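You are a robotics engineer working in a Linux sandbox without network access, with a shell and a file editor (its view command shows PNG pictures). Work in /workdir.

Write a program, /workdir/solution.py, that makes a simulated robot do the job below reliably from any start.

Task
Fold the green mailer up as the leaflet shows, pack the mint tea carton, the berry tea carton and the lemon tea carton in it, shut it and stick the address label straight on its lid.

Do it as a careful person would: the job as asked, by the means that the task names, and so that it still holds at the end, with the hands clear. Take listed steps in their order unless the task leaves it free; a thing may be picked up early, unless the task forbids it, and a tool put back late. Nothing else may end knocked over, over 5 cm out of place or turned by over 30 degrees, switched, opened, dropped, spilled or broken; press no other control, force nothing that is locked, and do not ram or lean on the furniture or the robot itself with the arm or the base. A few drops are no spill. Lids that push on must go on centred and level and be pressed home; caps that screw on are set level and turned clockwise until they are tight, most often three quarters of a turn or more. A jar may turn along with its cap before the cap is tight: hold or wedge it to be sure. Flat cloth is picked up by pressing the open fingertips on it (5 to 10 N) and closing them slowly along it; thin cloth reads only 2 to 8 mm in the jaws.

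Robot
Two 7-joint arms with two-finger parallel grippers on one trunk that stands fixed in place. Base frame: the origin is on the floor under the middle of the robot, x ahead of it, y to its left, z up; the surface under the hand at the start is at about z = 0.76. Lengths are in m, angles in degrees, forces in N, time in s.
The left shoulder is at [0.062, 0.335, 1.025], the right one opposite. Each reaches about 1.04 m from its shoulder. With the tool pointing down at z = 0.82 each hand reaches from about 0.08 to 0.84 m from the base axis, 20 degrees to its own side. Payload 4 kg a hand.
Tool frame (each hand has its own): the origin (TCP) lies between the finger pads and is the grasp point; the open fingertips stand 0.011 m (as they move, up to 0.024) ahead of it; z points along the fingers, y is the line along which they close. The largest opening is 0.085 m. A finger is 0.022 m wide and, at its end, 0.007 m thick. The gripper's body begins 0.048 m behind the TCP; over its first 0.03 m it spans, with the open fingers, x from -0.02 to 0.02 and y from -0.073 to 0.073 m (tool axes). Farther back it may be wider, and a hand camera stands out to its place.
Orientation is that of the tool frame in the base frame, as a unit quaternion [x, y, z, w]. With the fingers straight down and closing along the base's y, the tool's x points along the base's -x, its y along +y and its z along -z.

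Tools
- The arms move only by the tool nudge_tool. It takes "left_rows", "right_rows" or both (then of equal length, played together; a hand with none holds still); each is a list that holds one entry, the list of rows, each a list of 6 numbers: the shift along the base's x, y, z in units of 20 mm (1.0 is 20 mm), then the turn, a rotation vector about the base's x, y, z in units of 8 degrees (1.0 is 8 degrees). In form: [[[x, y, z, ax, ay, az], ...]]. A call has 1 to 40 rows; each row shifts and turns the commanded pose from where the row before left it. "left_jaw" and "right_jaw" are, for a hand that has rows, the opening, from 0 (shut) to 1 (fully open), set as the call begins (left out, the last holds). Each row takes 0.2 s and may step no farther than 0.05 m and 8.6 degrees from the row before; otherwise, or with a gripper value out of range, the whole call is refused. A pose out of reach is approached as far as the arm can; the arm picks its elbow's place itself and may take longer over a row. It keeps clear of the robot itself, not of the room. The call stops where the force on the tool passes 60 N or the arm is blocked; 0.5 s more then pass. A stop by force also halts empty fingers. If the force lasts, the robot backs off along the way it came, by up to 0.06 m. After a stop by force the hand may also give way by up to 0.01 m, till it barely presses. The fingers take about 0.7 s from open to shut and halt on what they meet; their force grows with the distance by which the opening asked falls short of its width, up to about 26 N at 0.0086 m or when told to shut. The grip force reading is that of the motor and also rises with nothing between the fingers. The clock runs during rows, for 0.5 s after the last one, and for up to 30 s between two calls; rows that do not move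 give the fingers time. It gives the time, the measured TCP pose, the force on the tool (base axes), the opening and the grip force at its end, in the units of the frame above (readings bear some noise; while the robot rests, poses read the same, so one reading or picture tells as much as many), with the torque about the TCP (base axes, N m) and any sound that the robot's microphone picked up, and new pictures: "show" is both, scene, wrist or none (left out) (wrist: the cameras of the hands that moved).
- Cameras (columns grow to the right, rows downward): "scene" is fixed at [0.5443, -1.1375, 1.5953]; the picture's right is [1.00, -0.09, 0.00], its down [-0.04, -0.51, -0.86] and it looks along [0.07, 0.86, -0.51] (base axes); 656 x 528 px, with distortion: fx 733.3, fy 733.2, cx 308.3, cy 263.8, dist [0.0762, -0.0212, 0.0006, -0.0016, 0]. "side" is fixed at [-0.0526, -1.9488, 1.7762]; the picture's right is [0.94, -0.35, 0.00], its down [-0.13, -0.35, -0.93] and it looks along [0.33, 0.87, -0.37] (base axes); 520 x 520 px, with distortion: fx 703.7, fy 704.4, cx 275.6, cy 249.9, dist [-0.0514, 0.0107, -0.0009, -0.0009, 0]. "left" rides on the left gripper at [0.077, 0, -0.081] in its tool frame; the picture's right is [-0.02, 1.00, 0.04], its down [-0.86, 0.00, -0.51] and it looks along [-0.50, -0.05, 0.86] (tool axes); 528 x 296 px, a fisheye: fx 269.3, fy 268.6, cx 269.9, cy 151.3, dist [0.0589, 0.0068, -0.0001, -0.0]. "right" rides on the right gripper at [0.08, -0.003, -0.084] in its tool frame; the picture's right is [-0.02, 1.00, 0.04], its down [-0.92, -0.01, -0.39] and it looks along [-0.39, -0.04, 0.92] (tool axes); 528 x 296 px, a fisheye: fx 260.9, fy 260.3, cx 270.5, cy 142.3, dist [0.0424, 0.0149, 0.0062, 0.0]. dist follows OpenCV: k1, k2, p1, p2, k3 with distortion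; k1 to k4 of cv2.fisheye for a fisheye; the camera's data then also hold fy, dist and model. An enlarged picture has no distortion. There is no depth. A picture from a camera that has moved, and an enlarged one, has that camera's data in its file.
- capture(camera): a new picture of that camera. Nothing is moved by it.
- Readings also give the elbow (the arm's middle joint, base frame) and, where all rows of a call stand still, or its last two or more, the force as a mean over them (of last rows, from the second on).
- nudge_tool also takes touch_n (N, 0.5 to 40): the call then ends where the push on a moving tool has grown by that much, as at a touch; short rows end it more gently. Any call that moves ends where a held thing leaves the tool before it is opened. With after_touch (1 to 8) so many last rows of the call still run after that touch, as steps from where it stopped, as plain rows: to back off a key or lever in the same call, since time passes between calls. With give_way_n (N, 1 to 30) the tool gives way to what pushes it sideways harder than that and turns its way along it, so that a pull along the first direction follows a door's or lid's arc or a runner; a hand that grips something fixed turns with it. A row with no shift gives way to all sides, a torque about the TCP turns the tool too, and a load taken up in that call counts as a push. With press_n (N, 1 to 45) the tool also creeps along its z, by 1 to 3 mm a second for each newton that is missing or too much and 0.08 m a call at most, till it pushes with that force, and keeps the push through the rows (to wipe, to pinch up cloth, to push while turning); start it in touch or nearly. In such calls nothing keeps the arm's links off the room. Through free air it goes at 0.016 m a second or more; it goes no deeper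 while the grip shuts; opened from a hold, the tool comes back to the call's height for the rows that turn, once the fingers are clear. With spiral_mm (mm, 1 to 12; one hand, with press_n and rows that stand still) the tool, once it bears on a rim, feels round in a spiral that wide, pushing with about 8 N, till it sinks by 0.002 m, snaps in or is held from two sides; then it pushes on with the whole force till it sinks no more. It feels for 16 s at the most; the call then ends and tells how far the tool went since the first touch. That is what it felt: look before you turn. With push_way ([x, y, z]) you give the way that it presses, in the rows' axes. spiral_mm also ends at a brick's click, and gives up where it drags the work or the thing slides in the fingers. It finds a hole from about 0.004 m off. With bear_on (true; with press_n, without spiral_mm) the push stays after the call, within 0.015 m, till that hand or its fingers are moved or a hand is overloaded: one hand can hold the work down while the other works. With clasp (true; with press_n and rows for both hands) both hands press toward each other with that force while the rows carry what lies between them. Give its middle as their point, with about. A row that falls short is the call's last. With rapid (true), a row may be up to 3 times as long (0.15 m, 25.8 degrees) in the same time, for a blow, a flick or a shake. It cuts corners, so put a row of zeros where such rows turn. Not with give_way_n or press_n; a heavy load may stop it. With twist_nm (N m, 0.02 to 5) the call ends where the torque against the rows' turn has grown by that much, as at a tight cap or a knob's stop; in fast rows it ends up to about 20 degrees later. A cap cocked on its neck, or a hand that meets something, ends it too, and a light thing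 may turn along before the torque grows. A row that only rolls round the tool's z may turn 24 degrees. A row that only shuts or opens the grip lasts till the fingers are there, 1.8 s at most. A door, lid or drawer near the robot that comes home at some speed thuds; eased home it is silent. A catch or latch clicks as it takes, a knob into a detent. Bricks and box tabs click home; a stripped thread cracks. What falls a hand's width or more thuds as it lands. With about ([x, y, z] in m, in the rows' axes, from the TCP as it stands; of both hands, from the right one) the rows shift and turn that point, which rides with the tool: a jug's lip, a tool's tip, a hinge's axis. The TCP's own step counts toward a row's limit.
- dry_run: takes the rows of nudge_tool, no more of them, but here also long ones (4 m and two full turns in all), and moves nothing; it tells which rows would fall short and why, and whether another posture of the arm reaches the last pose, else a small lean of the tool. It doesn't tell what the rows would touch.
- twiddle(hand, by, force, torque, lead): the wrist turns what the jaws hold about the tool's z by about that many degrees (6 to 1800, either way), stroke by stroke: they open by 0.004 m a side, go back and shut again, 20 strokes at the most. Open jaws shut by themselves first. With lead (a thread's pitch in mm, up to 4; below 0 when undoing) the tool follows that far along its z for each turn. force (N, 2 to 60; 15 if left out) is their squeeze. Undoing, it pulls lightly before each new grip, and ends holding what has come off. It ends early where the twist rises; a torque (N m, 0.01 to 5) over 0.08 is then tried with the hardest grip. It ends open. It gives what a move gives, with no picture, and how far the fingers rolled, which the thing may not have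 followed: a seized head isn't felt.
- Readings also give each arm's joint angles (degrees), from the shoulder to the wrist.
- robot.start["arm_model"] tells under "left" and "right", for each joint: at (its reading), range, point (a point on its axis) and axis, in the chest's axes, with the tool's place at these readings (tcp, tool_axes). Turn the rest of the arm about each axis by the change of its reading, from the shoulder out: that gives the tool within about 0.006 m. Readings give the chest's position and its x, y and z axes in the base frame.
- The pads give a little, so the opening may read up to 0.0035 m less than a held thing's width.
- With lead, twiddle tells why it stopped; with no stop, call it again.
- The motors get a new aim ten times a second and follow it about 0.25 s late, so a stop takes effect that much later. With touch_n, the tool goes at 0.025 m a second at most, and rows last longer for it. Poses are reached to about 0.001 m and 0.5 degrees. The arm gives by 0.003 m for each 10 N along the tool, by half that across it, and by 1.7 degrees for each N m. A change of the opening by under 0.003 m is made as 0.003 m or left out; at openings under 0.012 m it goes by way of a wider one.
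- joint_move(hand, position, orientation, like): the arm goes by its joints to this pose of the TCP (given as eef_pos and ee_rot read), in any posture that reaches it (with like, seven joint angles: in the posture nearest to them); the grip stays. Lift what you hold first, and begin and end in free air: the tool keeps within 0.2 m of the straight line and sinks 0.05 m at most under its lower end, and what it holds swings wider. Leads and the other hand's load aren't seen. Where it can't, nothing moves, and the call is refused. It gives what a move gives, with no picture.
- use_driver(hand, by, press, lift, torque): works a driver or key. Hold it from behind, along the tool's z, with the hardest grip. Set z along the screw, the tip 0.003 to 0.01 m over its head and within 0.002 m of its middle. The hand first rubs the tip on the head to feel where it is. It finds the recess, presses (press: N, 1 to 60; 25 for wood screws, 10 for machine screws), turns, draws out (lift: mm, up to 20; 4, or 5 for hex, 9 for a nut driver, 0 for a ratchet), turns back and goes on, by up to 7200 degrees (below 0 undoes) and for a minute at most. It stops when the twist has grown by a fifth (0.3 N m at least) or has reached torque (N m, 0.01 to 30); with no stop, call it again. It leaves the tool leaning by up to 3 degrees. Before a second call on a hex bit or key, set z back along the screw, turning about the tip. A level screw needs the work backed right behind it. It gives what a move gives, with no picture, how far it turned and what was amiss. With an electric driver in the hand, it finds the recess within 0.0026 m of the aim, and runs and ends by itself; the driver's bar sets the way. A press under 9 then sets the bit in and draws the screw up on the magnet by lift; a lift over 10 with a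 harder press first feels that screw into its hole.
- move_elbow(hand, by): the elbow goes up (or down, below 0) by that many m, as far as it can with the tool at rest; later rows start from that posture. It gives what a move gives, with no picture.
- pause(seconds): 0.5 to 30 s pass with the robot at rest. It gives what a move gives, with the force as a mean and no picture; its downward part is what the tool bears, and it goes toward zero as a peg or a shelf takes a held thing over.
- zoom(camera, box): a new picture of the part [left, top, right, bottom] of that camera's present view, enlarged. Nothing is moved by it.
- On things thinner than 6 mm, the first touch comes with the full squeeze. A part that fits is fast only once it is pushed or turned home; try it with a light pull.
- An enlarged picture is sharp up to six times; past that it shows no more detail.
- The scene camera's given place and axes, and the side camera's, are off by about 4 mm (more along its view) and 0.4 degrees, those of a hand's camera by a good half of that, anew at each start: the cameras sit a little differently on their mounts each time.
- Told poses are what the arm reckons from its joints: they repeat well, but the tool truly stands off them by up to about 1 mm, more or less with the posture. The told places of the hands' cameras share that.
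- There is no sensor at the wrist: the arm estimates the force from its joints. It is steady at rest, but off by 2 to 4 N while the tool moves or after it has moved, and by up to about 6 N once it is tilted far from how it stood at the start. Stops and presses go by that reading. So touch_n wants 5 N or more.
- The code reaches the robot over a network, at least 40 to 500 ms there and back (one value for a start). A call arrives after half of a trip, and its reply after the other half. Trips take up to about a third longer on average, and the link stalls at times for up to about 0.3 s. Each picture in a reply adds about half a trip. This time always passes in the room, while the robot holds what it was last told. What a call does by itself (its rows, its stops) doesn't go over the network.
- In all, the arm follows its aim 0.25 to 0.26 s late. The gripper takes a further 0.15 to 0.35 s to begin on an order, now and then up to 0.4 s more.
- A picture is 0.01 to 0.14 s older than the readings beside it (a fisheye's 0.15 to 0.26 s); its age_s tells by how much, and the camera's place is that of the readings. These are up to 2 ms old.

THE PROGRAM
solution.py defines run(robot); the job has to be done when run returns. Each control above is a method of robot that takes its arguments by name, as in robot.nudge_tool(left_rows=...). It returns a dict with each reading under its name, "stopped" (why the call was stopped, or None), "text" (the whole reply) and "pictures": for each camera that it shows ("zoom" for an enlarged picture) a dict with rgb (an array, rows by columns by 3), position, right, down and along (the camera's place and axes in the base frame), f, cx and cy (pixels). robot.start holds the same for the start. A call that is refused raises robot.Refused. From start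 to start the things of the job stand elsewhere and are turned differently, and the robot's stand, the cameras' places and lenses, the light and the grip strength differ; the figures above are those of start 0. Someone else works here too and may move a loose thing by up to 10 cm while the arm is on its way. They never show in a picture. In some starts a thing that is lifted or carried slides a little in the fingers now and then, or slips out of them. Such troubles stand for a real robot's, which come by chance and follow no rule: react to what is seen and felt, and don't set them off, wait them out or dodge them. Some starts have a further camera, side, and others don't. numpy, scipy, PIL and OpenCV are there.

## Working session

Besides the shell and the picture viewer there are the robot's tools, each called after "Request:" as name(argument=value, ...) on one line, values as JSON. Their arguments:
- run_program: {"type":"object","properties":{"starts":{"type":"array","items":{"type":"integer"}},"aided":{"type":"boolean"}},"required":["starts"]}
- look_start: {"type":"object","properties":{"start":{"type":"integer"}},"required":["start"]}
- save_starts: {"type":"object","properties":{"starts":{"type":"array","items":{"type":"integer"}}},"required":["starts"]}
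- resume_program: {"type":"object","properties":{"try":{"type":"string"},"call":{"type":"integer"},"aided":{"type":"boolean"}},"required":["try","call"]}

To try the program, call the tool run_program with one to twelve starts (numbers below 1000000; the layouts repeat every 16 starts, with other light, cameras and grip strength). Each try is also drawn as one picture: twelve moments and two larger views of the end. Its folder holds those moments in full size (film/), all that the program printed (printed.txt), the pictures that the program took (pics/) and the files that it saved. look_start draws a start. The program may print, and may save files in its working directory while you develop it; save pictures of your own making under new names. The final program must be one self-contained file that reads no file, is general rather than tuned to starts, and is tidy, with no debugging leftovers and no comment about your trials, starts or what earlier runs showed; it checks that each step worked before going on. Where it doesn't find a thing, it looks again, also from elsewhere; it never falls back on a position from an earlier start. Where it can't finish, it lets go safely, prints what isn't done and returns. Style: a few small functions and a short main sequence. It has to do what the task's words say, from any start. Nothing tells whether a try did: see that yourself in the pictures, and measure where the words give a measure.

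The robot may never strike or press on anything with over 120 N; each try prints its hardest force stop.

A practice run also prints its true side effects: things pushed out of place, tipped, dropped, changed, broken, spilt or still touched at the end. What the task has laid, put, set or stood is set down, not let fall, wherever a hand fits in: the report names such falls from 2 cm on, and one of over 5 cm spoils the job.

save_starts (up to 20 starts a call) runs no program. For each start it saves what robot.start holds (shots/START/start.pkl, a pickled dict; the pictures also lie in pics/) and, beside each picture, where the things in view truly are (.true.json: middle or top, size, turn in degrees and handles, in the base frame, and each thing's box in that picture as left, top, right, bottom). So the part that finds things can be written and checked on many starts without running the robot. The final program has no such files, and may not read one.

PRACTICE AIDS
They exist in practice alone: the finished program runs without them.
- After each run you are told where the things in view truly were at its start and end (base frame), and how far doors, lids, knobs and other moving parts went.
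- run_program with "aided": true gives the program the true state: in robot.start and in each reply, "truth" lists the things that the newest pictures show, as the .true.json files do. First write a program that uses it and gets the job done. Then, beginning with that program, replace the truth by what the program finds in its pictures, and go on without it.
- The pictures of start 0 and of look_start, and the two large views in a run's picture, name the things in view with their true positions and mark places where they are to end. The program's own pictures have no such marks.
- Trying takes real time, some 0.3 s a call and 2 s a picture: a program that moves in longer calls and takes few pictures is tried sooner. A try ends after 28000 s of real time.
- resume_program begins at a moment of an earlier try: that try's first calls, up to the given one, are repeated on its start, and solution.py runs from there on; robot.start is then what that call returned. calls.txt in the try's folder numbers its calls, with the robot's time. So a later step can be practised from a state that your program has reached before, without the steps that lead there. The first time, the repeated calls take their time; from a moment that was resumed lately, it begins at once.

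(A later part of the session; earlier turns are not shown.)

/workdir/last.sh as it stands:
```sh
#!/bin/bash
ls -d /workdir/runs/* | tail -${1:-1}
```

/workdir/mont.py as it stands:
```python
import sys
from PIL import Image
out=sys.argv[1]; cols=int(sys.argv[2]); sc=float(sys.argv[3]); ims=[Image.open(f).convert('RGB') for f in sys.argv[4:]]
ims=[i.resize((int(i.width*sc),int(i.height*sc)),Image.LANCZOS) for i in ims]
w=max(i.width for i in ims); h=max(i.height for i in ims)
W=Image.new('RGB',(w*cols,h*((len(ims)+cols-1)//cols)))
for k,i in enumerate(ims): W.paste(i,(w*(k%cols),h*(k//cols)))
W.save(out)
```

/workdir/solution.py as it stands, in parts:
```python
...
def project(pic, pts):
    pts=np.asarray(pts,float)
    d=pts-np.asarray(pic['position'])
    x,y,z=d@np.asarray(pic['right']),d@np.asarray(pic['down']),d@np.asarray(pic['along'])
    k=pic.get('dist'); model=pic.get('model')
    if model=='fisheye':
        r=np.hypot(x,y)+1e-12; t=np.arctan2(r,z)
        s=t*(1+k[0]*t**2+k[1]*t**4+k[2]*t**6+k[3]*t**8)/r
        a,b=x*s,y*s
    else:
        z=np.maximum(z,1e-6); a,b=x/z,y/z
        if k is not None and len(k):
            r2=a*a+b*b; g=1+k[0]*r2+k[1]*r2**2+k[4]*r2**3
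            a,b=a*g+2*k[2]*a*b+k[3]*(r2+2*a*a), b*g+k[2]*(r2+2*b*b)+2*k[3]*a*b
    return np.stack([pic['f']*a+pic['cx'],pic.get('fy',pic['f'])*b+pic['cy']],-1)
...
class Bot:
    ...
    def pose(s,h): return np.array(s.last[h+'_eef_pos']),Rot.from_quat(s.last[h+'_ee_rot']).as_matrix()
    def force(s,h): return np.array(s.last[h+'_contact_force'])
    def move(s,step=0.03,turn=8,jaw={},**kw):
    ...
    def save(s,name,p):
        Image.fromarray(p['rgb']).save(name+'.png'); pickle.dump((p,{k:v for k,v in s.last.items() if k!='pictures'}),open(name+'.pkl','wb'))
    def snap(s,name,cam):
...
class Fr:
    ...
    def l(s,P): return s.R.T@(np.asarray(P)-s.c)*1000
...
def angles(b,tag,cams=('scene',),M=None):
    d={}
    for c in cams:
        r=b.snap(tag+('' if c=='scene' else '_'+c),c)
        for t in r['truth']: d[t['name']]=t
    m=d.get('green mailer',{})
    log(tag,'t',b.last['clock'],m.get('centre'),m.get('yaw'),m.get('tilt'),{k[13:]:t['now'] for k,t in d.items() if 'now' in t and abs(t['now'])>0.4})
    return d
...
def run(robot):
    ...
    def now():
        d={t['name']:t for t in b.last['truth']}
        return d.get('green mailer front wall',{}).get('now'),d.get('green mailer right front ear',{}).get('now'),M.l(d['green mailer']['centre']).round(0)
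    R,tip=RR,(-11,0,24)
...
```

View /workdir/pics/a.png

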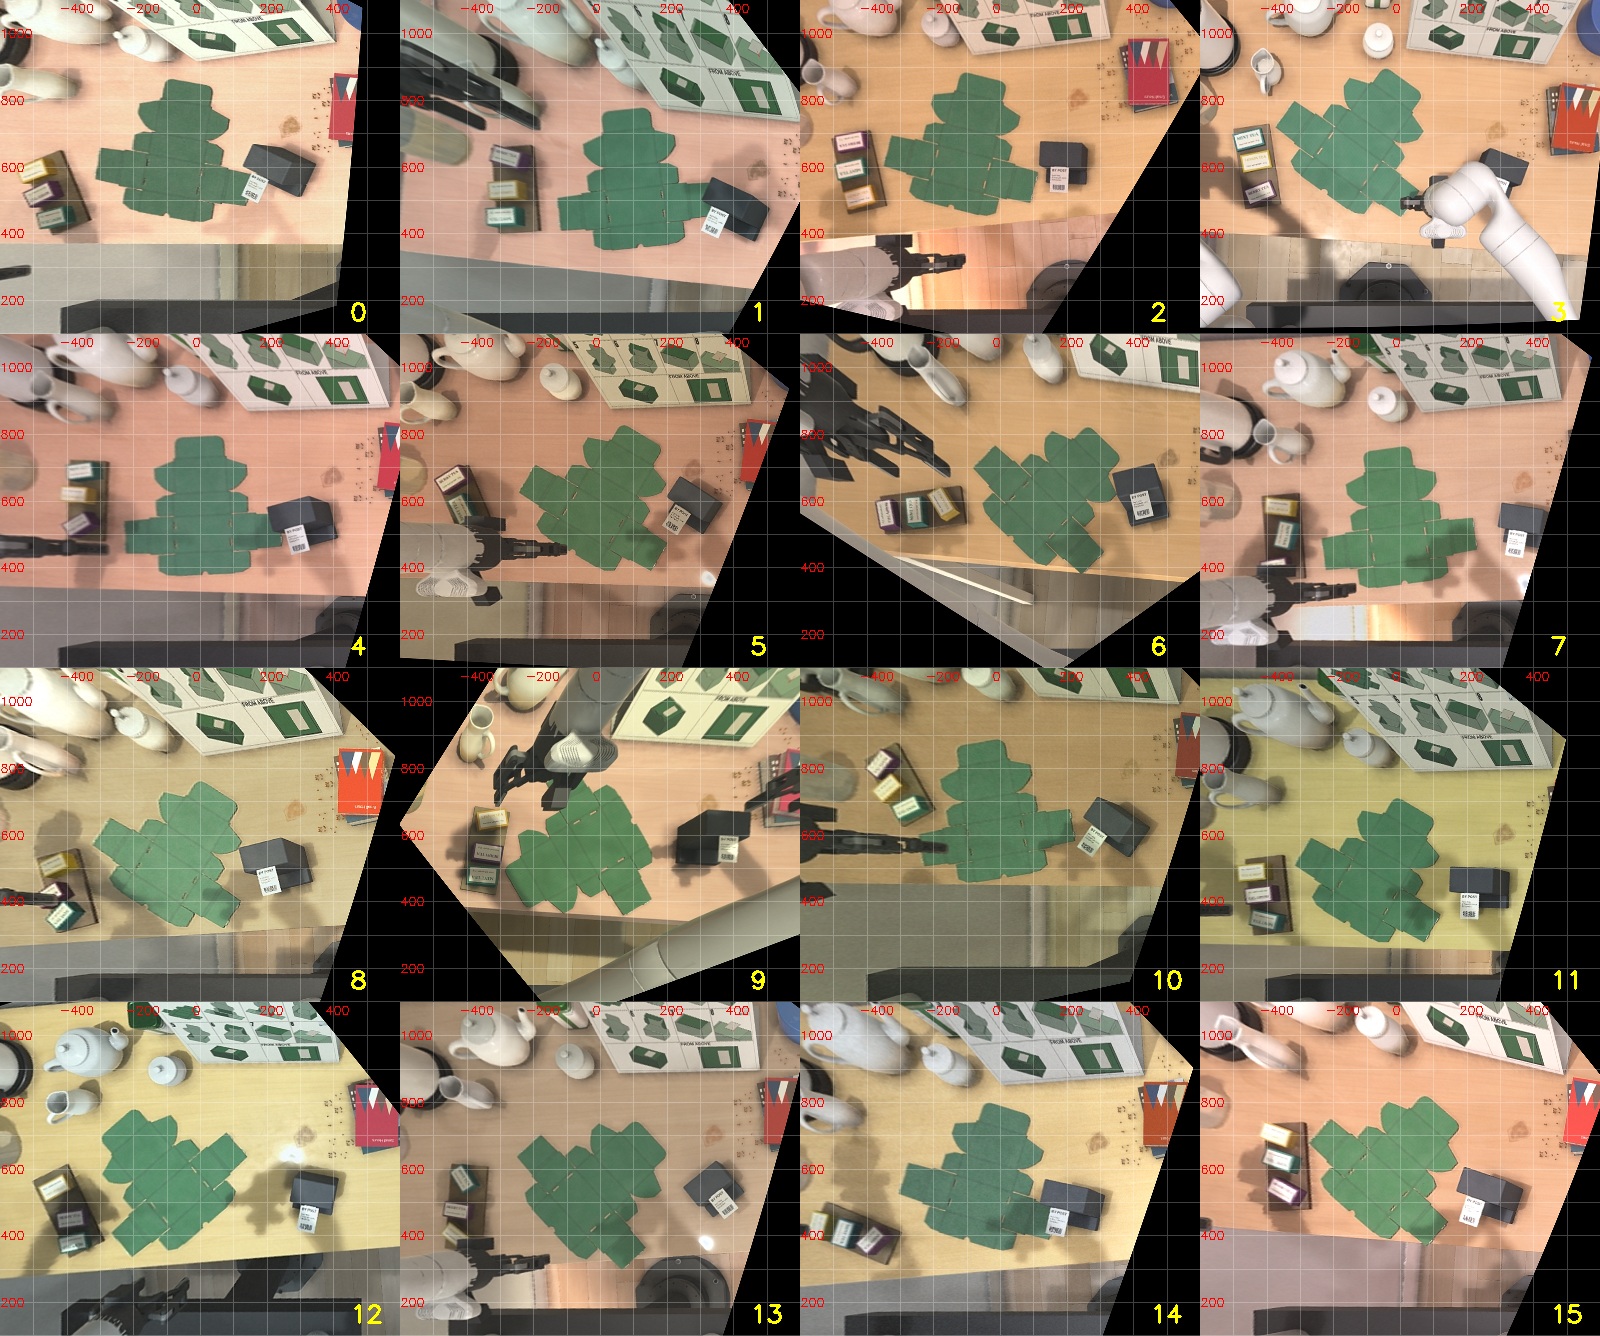

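```bash
cd /workdir
mkdir -p src; cat > src/10_geom.py <<'E'
import cv2
import numpy as np
from scipy.spatial.transform import Rotation

LEFT, RIGHT = -1, 1
NAME = {LEFT: "left", RIGHT: "right"}
X, Y, Z = np.eye(3)
TIP = 24.0


def sin(degrees):
    return np.sin(np.radians(degrees))


def cos(degrees):
    return np.cos(np.radians(degrees))


def unit(vector):
    return np.asarray(vector, float) / np.linalg.norm(vector)


def shift(*offset):
    pose = np.eye(4)
    pose[:3, 3] = np.ravel(offset)
    return pose


def turn(axis, degrees, about=(0, 0, 0)):
    pose = np.eye(4)
    pose[:3, :3] = Rotation.from_rotvec(unit(axis) * np.radians(degrees)).as_matrix()
    return shift(about) @ pose @ shift(np.negative(about))


def apply(pose, points):
    return np.asarray(points, float) @ pose[:3, :3].T + pose[:3, 3]


def tool(place, along=-Z, camera=-Y, point=(0, 0, TIP)):
    """The tool pose with its fingers `along`, its camera toward `camera` and its `point` at `place`."""
    z = unit(along)
    x = unit(camera - z * np.dot(camera, z))
    pose = np.eye(4)
    pose[:3, :3] = np.column_stack([x, np.cross(z, x), z])
    return shift(place) @ pose @ shift(np.negative(point))


def leaning(toward, degrees):
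    """The direction of the fingers of a hand that leans `toward` a level direction."""
    return -unit(toward) * sin(degrees) - Z * cos(degrees)


def steps(first, last, size):
    return np.linspace(first, last, int(np.ceil(abs(last - first) / size)) + 1)


E
cat > src/20_arms.py <<'E'
class Unfinished(Exception):
    """A step that could not be done."""


class Arms:
    """Both arms, moved along lists of tool poses."""

    def __init__(self, robot):
        self.robot = robot
        self.reading = robot.start
        self.aim = {hand: self.pose(hand) for hand in NAME}

    def pose(self, hand):
        pose = shift(np.multiply(self.reading[NAME[hand] + "_eef_pos"], 1000))
        pose[:3, :3] = Rotation.from_quat(self.reading[NAME[hand] + "_ee_rot"]).as_matrix()
        return pose

    def force(self, hand):
        return np.array(self.reading[NAME[hand] + "_contact_force"])

    def opening(self, hand):
        return self.reading[NAME[hand] + "_gripper_width"] * 1000

    def rows(self, paths, stride):
        rows, here = {hand: [] for hand in paths}, dict(self.aim)
        for index in range(max(map(len, paths.values()))):
            legs = {}
            for hand, path in paths.items():
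                goal = path[min(index, len(path) - 1)]
                spin = Rotation.from_matrix(goal[:3, :3] @ here[hand][:3, :3].T).as_rotvec(degrees=True)
                legs[hand] = np.r_[(goal[:3, 3] - here[hand][:3, 3]) / 20, spin / 8]
                here[hand] = goal
            length = max(max(np.linalg.norm(leg[:3]) * 20 / stride, np.linalg.norm(leg[3:])) for leg in legs.values())
            count = max(1, int(np.ceil(length - 1e-6)))
            for hand, leg in legs.items():
                rows[hand] += [(leg / count).tolist()] * count
        return rows

    def move_both(self, paths, stride=35, jaw=None, **options):
        """Follows the paths together; returns why the motion stopped early, or None."""
        rows = self.rows(paths, stride)
        for first in range(0, len(next(iter(rows.values()))), 40):
            orders = {NAME[hand] + "_rows": [rows[hand][first:first + 40]] for hand in rows}
            if jaw is not None and first == 0:
                orders.update({NAME[hand] + "_jaw": float(min(jaw / 85, 1)) for hand in rows})
            self.reading = self.robot.nudge_tool(**orders, **options)
            if self.reading["stopped"]:
                break
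        lost = self.reading["stopped"] or "press_n" in options
        self.aim.update({hand: self.pose(hand) if lost else path[-1] for hand, path in paths.items()})
        return self.reading["stopped"]

    def move(self, hand, path, **options):
        return self.move_both({hand: list(path)}, **options)

    def grip(self, hand, opening):
        self.move(hand, [self.aim[hand]], jaw=opening)
        return self.opening(hand)

    def wait(self, seconds):
        self.reading = self.robot.pause(seconds=seconds)


E
cat > src/50_fold.py <<'E'
def go(hand, path, **options):
    return arms.move(hand, [box.pose @ pose for pose in path], **options)


def where(hand, point):
    return apply(np.linalg.inv(box.pose) @ arms.pose(hand), point)


def local(hand):
    return np.linalg.inv(box.pose) @ arms.aim[hand]


def hold_down(hand, u, v, toward, tilt, force=35):
    camera = np.cross(unit(toward), Z) * hand
    pose = tool((u, v, 6), leaning(toward, tilt), camera, (0, -6.5 * hand, TIP))
    go(hand, [pose @ shift(0, 0, -60)] * 2 + [pose], jaw=0)
    shoulder = unit([62 - arms.aim[hand][0, 3], -335 * hand - arms.aim[hand][1, 3], 0])
    arms.move(hand, [arms.aim[hand]] * 8, press_n=force, push_way=unit(0.35 * shoulder - Z).tolist(), bear_on=True)


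def lift_edge(hand, hinge, outward, edge, normal, camera, lean, angle, overlap=5.5):
    """Lifts a flat panel by friction on its cut edge."""
    axis = np.cross(outward, Z)
    upright = turn(camera, lean) @ tool((0, 0, 0), -Z, camera)
    corner = (-11 * np.sign(np.dot(camera, normal)), -6.5 * np.sign(np.round(upright[2, 1], 3)), TIP)
    at = lambda place: tool(place, upright[:3, 2], camera, corner)
    start = np.array(edge, float) + 7 * normal
    go(hand, [at(start + 60 * Z)] * 2 + [at(start + 6 * Z)] * 2, jaw=0)
    go(hand, [at(start - 2.5 * Z)], stride=1, touch_n=6)
    start[2] = where(hand, corner)[2] + 0.5
    go(hand, [at(start - normal)] * 2)
    go(hand, [at(start - 18 * normal)], stride=1, touch_n=6)
    touch = where(hand, corner)
    touch[2] = start[2]
    note('touch', touch - edge)
    radius = np.dot(touch - hinge, outward)
    arc = [at(apply(turn(axis, a, hinge), touch - outward * overlap * (1 - 0.4 * sin(a))))
           for a in steps(0, angle, np.degrees(1.2 / radius))]
    for i in range(0, len(arc), 20):
        go(hand, arc[i:i + 20]); note('lift')
    arms.wait(2); note('held')
    away = apply(turn(axis, angle), outward)
    go(hand, [shift(25 * away) @ arc[-1]]); note('let go')


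def raise_back_wall(hand):
    hinge = np.array([0, 54, 1.5])
    hold_down(-hand, 0, -35, (-hand * 0.6, -1, 0), 45)
    normal = unit([hand * sin(20), cos(20), 0])
    lift_edge(hand, hinge, Y, (hand * 94, 214.7, 0), normal, -normal, -20 * hand, 55)
    snap('lifted')


def fold_back_wall(hand, start=32):
    hinge = np.array([0, 54, 1.5])
    flat = tool((hand * 85, 190, 1.5), (-hand * sin(70), -cos(70), 0), Y)
    at = lambda a: turn(X, a, hinge) @ flat
    go(hand, [shift(0, 0, 60) @ at(start) @ shift(0, 0, -70), at(start) @ shift(0, 0, -70)], jaw=85); note('beside'); snap('beside')
    go(hand, [at(start)]); note('around')
    arms.grip(hand, 0); note('gripped'); snap('gripped')
    go(hand, [at(a) for a in steps(start, 90, 5)]); note('90')
    go(hand, [at(a) for a in steps(90, 132, 5)]); note('over'); snap('over')
    arms.wait(6); note('held')
    go(hand, [at(a) for a in steps(132, 76, 7)]); note('back')
    arms.grip(hand, 50)
    go(hand, [at(76) @ shift(0, 0, -80)]); note('free'); snap('free')


def raise_front_wall(hand):
    hinge = np.array([0, -54, 1.5])
    hold_down(-hand, -hand * 30, 18, (-hand, -0.15, 0), 42)
    lift_edge(hand, hinge, -Y, (hand * 25, -121.5, 0), -Y, -Y, 0, 55)
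    at = lambda a, r=50: tool(apply(turn(-X, a, hinge), (hand * 30, -54 - r, 0)), leaning(-Y, np.interp(a, [20, 60], [35, 48])), -Y, (-11, 0, TIP))
    go(hand, [at(45, 92), at(15, 82)] + [at(a) for a in steps(22, 130, 8)]); note('over'); snap('fover')
    arms.wait(6)
    go(hand, [at(a) for a in steps(130, 65, 10)] + [at(65, 110)]); note('free')


def fold_ear(hand, end):
    """end: -1 for the front wall's ear, +1 for the back wall's."""
    hinge = np.array([hand * 84.8, end * 60, 0])
    at = lambda u, v, z=28: tool((hand * u, end * v, z), leaning((hand, 0, 0), 50), -Y)
    path = [(165, 82), (122, 82), (122, 60), (118, 42), (106, 26), (88, 20), (65, 20), (48, 26), (40, 38), (40, 44)]
    go(hand, [at(175, 82, 60)] + [at(*path[0])] * 2, jaw=0)
    for p in path[1:]:
        go(hand, [at(*p)], stride=10); note(p)
    snap(f'ear{hand}{end}')
    arms.wait(6)
    go(hand, [at(45, 15), at(100, 0), at(165, 0)], stride=15); note('free')


E
cat > dev/dbg.py <<'E'
import pickle, time
from PIL import Image
np.set_printoptions(precision=1, suppress=True, linewidth=200)
LOG = open('log.txt', 'w')
SHORT = {'front wall': 'F', 'back wall': 'B', 'lid': 'lid', 'tuck flap': 'tuck'}
for _s in ('left', 'right'):
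    for _a, _b in (('front ear', 'fe'), ('back ear', 'be'), ('outer wall', 'o'), ('wall top', 't'), ('inner wall', 'i'), ('lid wing', 'w')):
        SHORT[_s + ' ' + _a] = _s[0].upper() + _b
class Spy:
    def __init__(s, robot):
        s.r = robot; s.start = robot.start; s.Refused = robot.Refused; s.n = 0; s.last = robot.start; s.hand = 'right'
        s.truth = {t['name']: t for t in robot.start.get('truth', [])}; s.cams = dict(robot.start.get('pictures') or {})
    def __getattr__(s, name):
        def call(**kw):
            r = getattr(s.r, name)(**kw); s.n += 1
            if 'truth' in r: s.truth = {t['name']: t for t in r['truth']}
            if 'clock' in r: s.last = r
            for h in ('left', 'right'):
                if h + '_rows' in kw: s.hand = h
            if name not in ('zoom', 'capture'):
                extra = [l[:150] for l in r['text'].split('\n') if not l.startswith(('left_', 'right_', 'left j', 'right j', 'chest', 'clock')) and 'as much as was asked' not in l]
                if extra: log('   !', s.n, name, extra)
            return r
        return call
def log(*a): print(*a, file=LOG, flush=True)
def parts(d):
    return ' '.join(f"{SHORT.get(k[13:], k)}={t['now']:.0f}" for k, t in sorted(d.items()) if 'now' in t and abs(t['now']) > 1.5)
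def boxerr():
    m = spy.truth.get('green mailer')
    if not m or getattr(box, 'pose', None) is None: return ''
    p = apply(np.linalg.inv(box.pose), np.multiply(m['centre'], 1000))
    return f"box({p[0]:.0f},{p[1]:.0f},{p[2]:.0f},{(m['yaw'] - np.degrees(np.arctan2(box.pose[1, 0], box.pose[0, 0])) + 180) % 360 - 180:.0f},t{m['tilt']})"
def note(*a):
    h = spy.hand; r = spy.last
    R = box.pose[:3, :3] if getattr(box, 'pose', None) is not None else np.eye(3)
    k = LEFT if h == 'left' else RIGHT
    e = R.T @ (arms.pose(k) - arms.aim[k])[:3, 3]
    f = lambda v: '(' + ','.join(f'{x:.0f}' for x in v) + ')'
    log(f"#{spy.n} {r['clock']:.0f}s", *a, h[0], 'F' + f(R.T @ r[h + '_contact_force']), 'e' + f(e), f"w{r[h + '_gripper_width'] * 1000:.1f}", boxerr(), parts(spy.truth))
def keep(name, p):
    Image.fromarray(p['rgb']).save(name + '.png'); pickle.dump((p, {k: v for k, v in spy.last.items() if k != 'pictures'}, spy.truth), open(name + '.pkl', 'wb'))
def snap(name, size=380, at=(0, 20, 80), cam='scene', world=None):
    pic = spy.cams.get(cam) or spy.capture(camera=cam)['pictures'][cam]
    spy.cams[cam] = pic
    P = (apply(box.pose, at) if world is None else np.asarray(world)) / 1000; d = P - pic['position']; z = d @ pic['along']
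    c = np.array([pic['cx'] + pic['f'] * (d @ pic['right']) / z, pic['cy'] + pic['f'] * (d @ pic['down']) / z]); h = size / 2000 * pic['f'] / z
    H, W = pic['rgb'].shape[:2]; hw = h * W / H
    r = spy.zoom(camera=cam, box=[int(max(0, c[0] - hw)), int(max(0, c[1] - h)), int(min(W, c[0] + hw)), int(min(H, c[1] + h))])
    im = r['pictures']['zoom']['rgb'].copy(); cv2.putText(im, f'{spy.n} {name}', (5, 25), 0, 0.9, (255, 0, 0), 2)
    Image.fromarray(im).save(f's{spy.n:03d}_{name}.png')
    allparts()
def allparts(cams=('left', 'right', 'scene')):
    d = {}
    for c in cams:
        spy.capture(camera=c); d.update(spy.truth)
    log('      all:', parts(d))
class Box: pose = None
def true_pose():
    m = spy.truth['green mailer']
    ax = [t['axis'] for k, t in spy.truth.items() if k.endswith('right outer wall')]
    return shift(m['centre'][0] * 1000, m['centre'][1] * 1000, m['foot_top_z'][0] * 1000) @ turn(Z, m['yaw'])
def setup(robot):
    global spy, arms, box
    spy = Spy(robot); arms = Arms(spy); box = Box()
    if 'green mailer' not in spy.truth: spy.capture(camera='scene')
    box.pose = true_pose()
E
cat > dev/x1.py <<'E'
def run(robot):
    setup(robot)
    arms.wait(0.5); log([l for l in spy.last['text'].split('\n') if 'allow' in l])
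    raise_back_wall(RIGHT)
    fold_back_wall(RIGHT)
E
cat > mk.sh <<'E'
#!/bin/bash
cd /workdir; cat src/*.py dev/dbg.py dev/$1.py > solution.py; python3 -m py_compile solution.py
E
cat > see.sh <<'E'
#!/bin/bash
cd $(/workdir/last.sh ${3:-1} | head -1); cat log.txt; ls s[0-9]*.png >/dev/null 2>&1 && python3 /workdir/mont.py /workdir/pics/a.png ${1:-3} ${2:-0.6} s[0-9]*.png
E
chmod +x mk.sh see.sh; ./mk.sh x1
```

```text
(no output)
```

Request:
run_program(starts=[4], aided=true)

```text
start 4: the program ran to its end; ended at 94 s after 45 calls; force stops 0; side effects: parcel is still touched; picture: runs/013_start4/film.png
truly, at the start (base frame, m): green mailer middle [0.508, -0.015, 0.769], turned -87.0 degrees; mint tea carton middle [0.686, 0.309, 0.784], turned -83.0 degrees; green mailer inside top [0.512, -0.014, 0.77], turned -87.0 degrees; berry tea carton middle [0.533, 0.317, 0.784], turned 121.0 degrees; lemon tea carton middle [0.619, 0.327, 0.784], turned 86.0 degrees; address label middle [0.482, -0.356, 0.843], turned -75.0 degrees; green mailer right front ear middle [0.427, -0.127, 0.769], turned to -0.0 degrees (shut 90.0, open 0.0); green mailer right outer wall middle [0.514, -0.137, 0.769], turned to -0.0 degrees (shut 90.0, open 0.0); green mailer right wall top middle [0.516, -0.174, 0.769], turned to 0.0 degrees (shut 90.0, open 0.0); green mailer left inner wall middle [0.499, 0.182, 0.769], turned to 0.0 degrees (shut 90.0, open 0.0); green mailer front wall middle [0.421, -0.019, 0.769], turned to 0.0 degrees (shut 90.0, open 0.0); green mailer right inner wall middle [0.517, -0.211, 0.769], turned to 0.0 degrees (shut 90.0, open 0.0); green mailer left wall top middle [0.501, 0.145, 0.769], turned to 0.0 degrees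 (shut 90.0, open 0.0); tea carton board middle [0.606, 0.322, 0.771], turned 88.0 degrees; green mailer right back ear middle [0.6, -0.119, 0.769], turned to 0.0 degrees (shut 90.0, open 0.0); green mailer left outer wall middle [0.503, 0.108, 0.769], turned to -0.0 degrees (shut 90.0, open 0.0)
truly, at the end (base frame, m): green mailer middle [0.508, -0.015, 0.769], turned -88.0 degrees; mint tea carton middle [0.686, 0.309, 0.784], turned -83.0 degrees; green mailer inside top [0.512, -0.015, 0.77], turned -88.0 degrees; berry tea carton middle [0.533, 0.317, 0.784], turned 121.0 degrees; lemon tea carton middle [0.619, 0.327, 0.784], turned 86.0 degrees; address label middle [0.482, -0.356, 0.843], turned -75.0 degrees; green mailer front wall middle [0.421, -0.019, 0.769], turned to 0.0 degrees (shut 90.0, open 0.0); green mailer left front ear middle [0.417, 0.09, 0.769], turned to 0.0 degrees (shut 90.0, open 0.0); green mailer left outer wall middle [0.503, 0.107, 0.769], turned to 0.0 degrees (shut 90.0, open 0.0); green mailer right front ear middle [0.426, -0.127, 0.769], turned to -0.0 degrees (shut 90.0, open 0.0); green mailer back wall middle [0.596, -0.011, 0.769], turned to 0.0 degrees (shut 90.0, open 0.0); green mailer right outer wall middle [0.513, -0.137, 0.769], turned to 0.0 degrees (shut 90.0, open 0.0); green mailer left wall top middle [0.502, 0.145, 0.769], turned to -0.0 degrees (shut 90.0, open 0.0); green mailer left back ear middle [0.59, 0.097, 0.769], turned to 0.0 degrees (shut 90.0, open 0.0); green mailer right wall top middle [0.515, -0.175, 0.769], turned to -0.0 degrees (shut 90.0, open 0.0); green mailer right back ear middle [0.599, -0.12, 0.769], turned to 0.0 degrees (shut 90.0, open 0.0)
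truly, parts that move: green mailer right front ear turns from 90 (shut) to 0 (open) degrees: -0 at the start, -0 to -0 on the way, -0 at the end; green mailer right outer wall turns from 90 (shut) to 0 (open) degrees: -0 at the start, -0 to -0 on the way, 0 at the end; green mailer right wall top turns from 90 (shut) to 0 (open) degrees: 0 at the start, 0 to 0 on the way, -0 at the end; green mailer left inner wall turns from 90 (shut) to 0 (open) degrees: 0 at the start, 0 to 0 on the way, 0 at the end; green mailer front wall turns from 90 (shut) to 0 (open) degrees: 0 at the start, 0 to 0 on the way, 0 at the end; green mailer right inner wall turns from 90 (shut) to 0 (open) degrees: 0 at the start, 0 to 0 on the way, 0 at the end; green mailer left wall top turns from 90 (shut) to 0 (open) degrees: 0 at the start, 0 to 0 on the way, -0 at the end; green mailer right back ear turns from 90 (shut) to 0 (open) degrees: 0 at the start, 0 to 0 on the way, 0 at the end
```

```bash
cd /workdir; ./see.sh
```

```text
[]
#7 19s touch [ 0.9 -0.4  0.5] r F(-1,2,-0) e(0,0,0) w0.0 box(0,0,2,0,t0) 
#8 24s lift r F(-2,0,-1) e(-1,0,-1) w0.0 box(0,0,2,-1,t0) 
#9 29s lift r F(-2,3,-2) e(-0,-0,-3) w0.0 box(0,0,2,-1,t0) 
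#10 34s lift r F(-2,1,-2) e(-1,-0,-2) w0.0 box(0,0,2,-1,t0) 
#11 39s lift r F(-2,1,-1) e(-2,0,-2) w0.0 box(0,0,2,-1,t0) 
#12 44s lift r F(-2,1,-2) e(-3,0,-2) w0.0 box(0,0,2,-1,t0) 
#13 49s lift r F(-1,1,-1) e(-3,-0,-2) w0.0 box(0,0,2,-1,t0) 
#14 52s lift r F(-3,1,-1) e(-3,-0,-2) w0.0 box(0,0,2,-1,t0) 
#15 55s held r F(-3,1,-1) e(-3,-0,-2) w0.0 box(0,0,2,-1,t0) 
#16 56s let go r F(-1,1,-1) e(-4,0,-3) w0.0 box(0,0,2,-1,t0) 
      all: 
   ! 21 nudge_tool ['right hand out of reach, approached as far as the arm can: row 6 (row 6: joint 4 at its end (1 is at the shoulder); short by 0.005 m and 7.0 degrees)']
#21 60s beside r F(-3,1,-2) e(-54,-20,75) w84.8 box(0,0,2,-1,t0) 
      all: 
#26 64s around r F(-3,2,-1) e(-55,-21,74) w84.8 box(0,0,2,-1,t0) 
#27 67s gripped r F(-1,2,-1) e(-55,-21,74) w0.0 box(0,0,2,-1,t0) 
      all: 
#32 73s 90 r F(-3,1,-2) e(-55,-21,74) w0.0 box(0,0,2,-1,t0) 
   ! 33 nudge_tool ['right hand out of reach, approached as far as the arm can: row 6 (row 6: joint 4 at its end (1 is at the shoulder); short by 0.007 m and 3.0 degrees)']
#33 75s over r F(-5,3,0) e(-56,25,102) w0.0 box(0,0,2,-1,t0) 
      all: 
#38 84s held r F(-5,2,-0) e(-56,25,102) w0.0 box(0,0,2,-1,t0) 
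#39 88s back r F(-3,2,-2) e(-55,26,103) w0.0 box(0,0,2,-1,t0) 
#41 91s free r F(-4,2,-1) e(-54,25,102) w50.4 box(0,0,2,-1,t0) 
      all: 
```

View /workdir/pics/a.png

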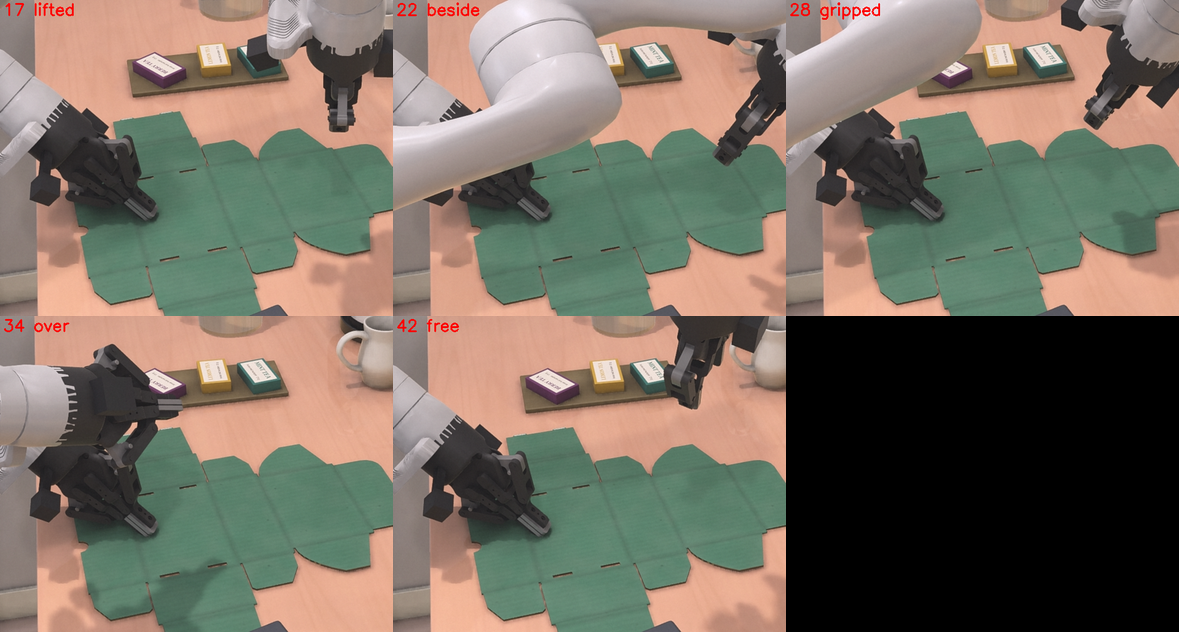

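```bash
cd /workdir && ls -la . src dev && cat mk.sh see.sh last.sh
```

```text
.:
total 76
drwxr-xr-x  9 agent agent  4096 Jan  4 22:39 .
drwxr-xr-x 22 root  root   4096 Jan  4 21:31 ..
drwxr-xr-x  2 agent agent  4096 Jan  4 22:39 __pycache__
drwxr-xr-x  2 agent agent  4096 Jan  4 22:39 dev
-rwxr-xr-x  1 agent agent    50 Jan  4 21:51 last.sh
-rwxr-xr-x  1 agent agent   108 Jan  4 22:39 mk.sh
-rw-r--r--  1 agent agent   420 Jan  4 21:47 mont.py
drwxr-xr-x  2 agent agent  4096 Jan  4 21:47 pics
drwxr-xr-x 14 agent agent  4096 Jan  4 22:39 runs
-rwxr-xr-x  1 agent agent   176 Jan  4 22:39 see.sh
drwxr-xr-x 18 agent agent  4096 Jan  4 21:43 shots
-rw-r--r--  1 agent agent   208 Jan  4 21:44 show_true.py
-rw-r--r--  1 agent agent 12295 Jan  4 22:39 solution.py
drwxr-xr-x  2 agent agent  4096 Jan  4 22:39 src
drwxr-xr-x  3 agent agent  4096 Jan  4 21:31 start0

dev:
total 40
drwxr-xr-x 2 agent agent 4096 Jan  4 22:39 .
drwxr-xr-x 9 agent agent 4096 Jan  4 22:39 ..
-rw-r--r-- 1 agent agent 3708 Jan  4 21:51 base.py
-rw-r--r-- 1 agent agent 1768 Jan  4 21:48 cam.py
-rw-r--r-- 1 agent agent 3921 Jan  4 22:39 dbg.py
-rw-r--r-- 1 agent agent 1235 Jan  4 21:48 e1.py
-rw-r--r-- 1 agent agent 2323 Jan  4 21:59 e2.py
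-rw-r--r-- 1 agent agent 1930 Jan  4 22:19 e3.py
-rw-r--r-- 1 agent agent  915 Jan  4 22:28 e4.py
-rw-r--r-- 1 agent agent  169 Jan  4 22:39 x1.py

src:
total 24
drwxr-xr-x 2 agent agent 4096 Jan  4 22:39 .
drwxr-xr-x 9 agent agent 4096 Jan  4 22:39 ..
-rw-r--r-- 1 agent agent 1425 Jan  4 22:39 10_geom.py
-rw-r--r-- 1 agent agent 2663 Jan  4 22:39 20_arms.py
-rw-r--r-- 1 agent agent 4117 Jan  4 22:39 50_fold.py
#!/bin/bash
cd /workdir; cat src/*.py dev/dbg.py dev/$1.py > solution.py; python3 -m py_compile solution.py
#!/bin/bash
cd $(/workdir/last.sh ${3:-1} | head -1); cat log.txt; ls s[0-9]*.png >/dev/null 2>&1 && python3 /workdir/mont.py /workdir/pics/a.png ${1:-3} ${2:-0.6} s[0-9]*.png
#!/bin/bash
ls -d /workdir/runs/* | tail -${1:-1}
```

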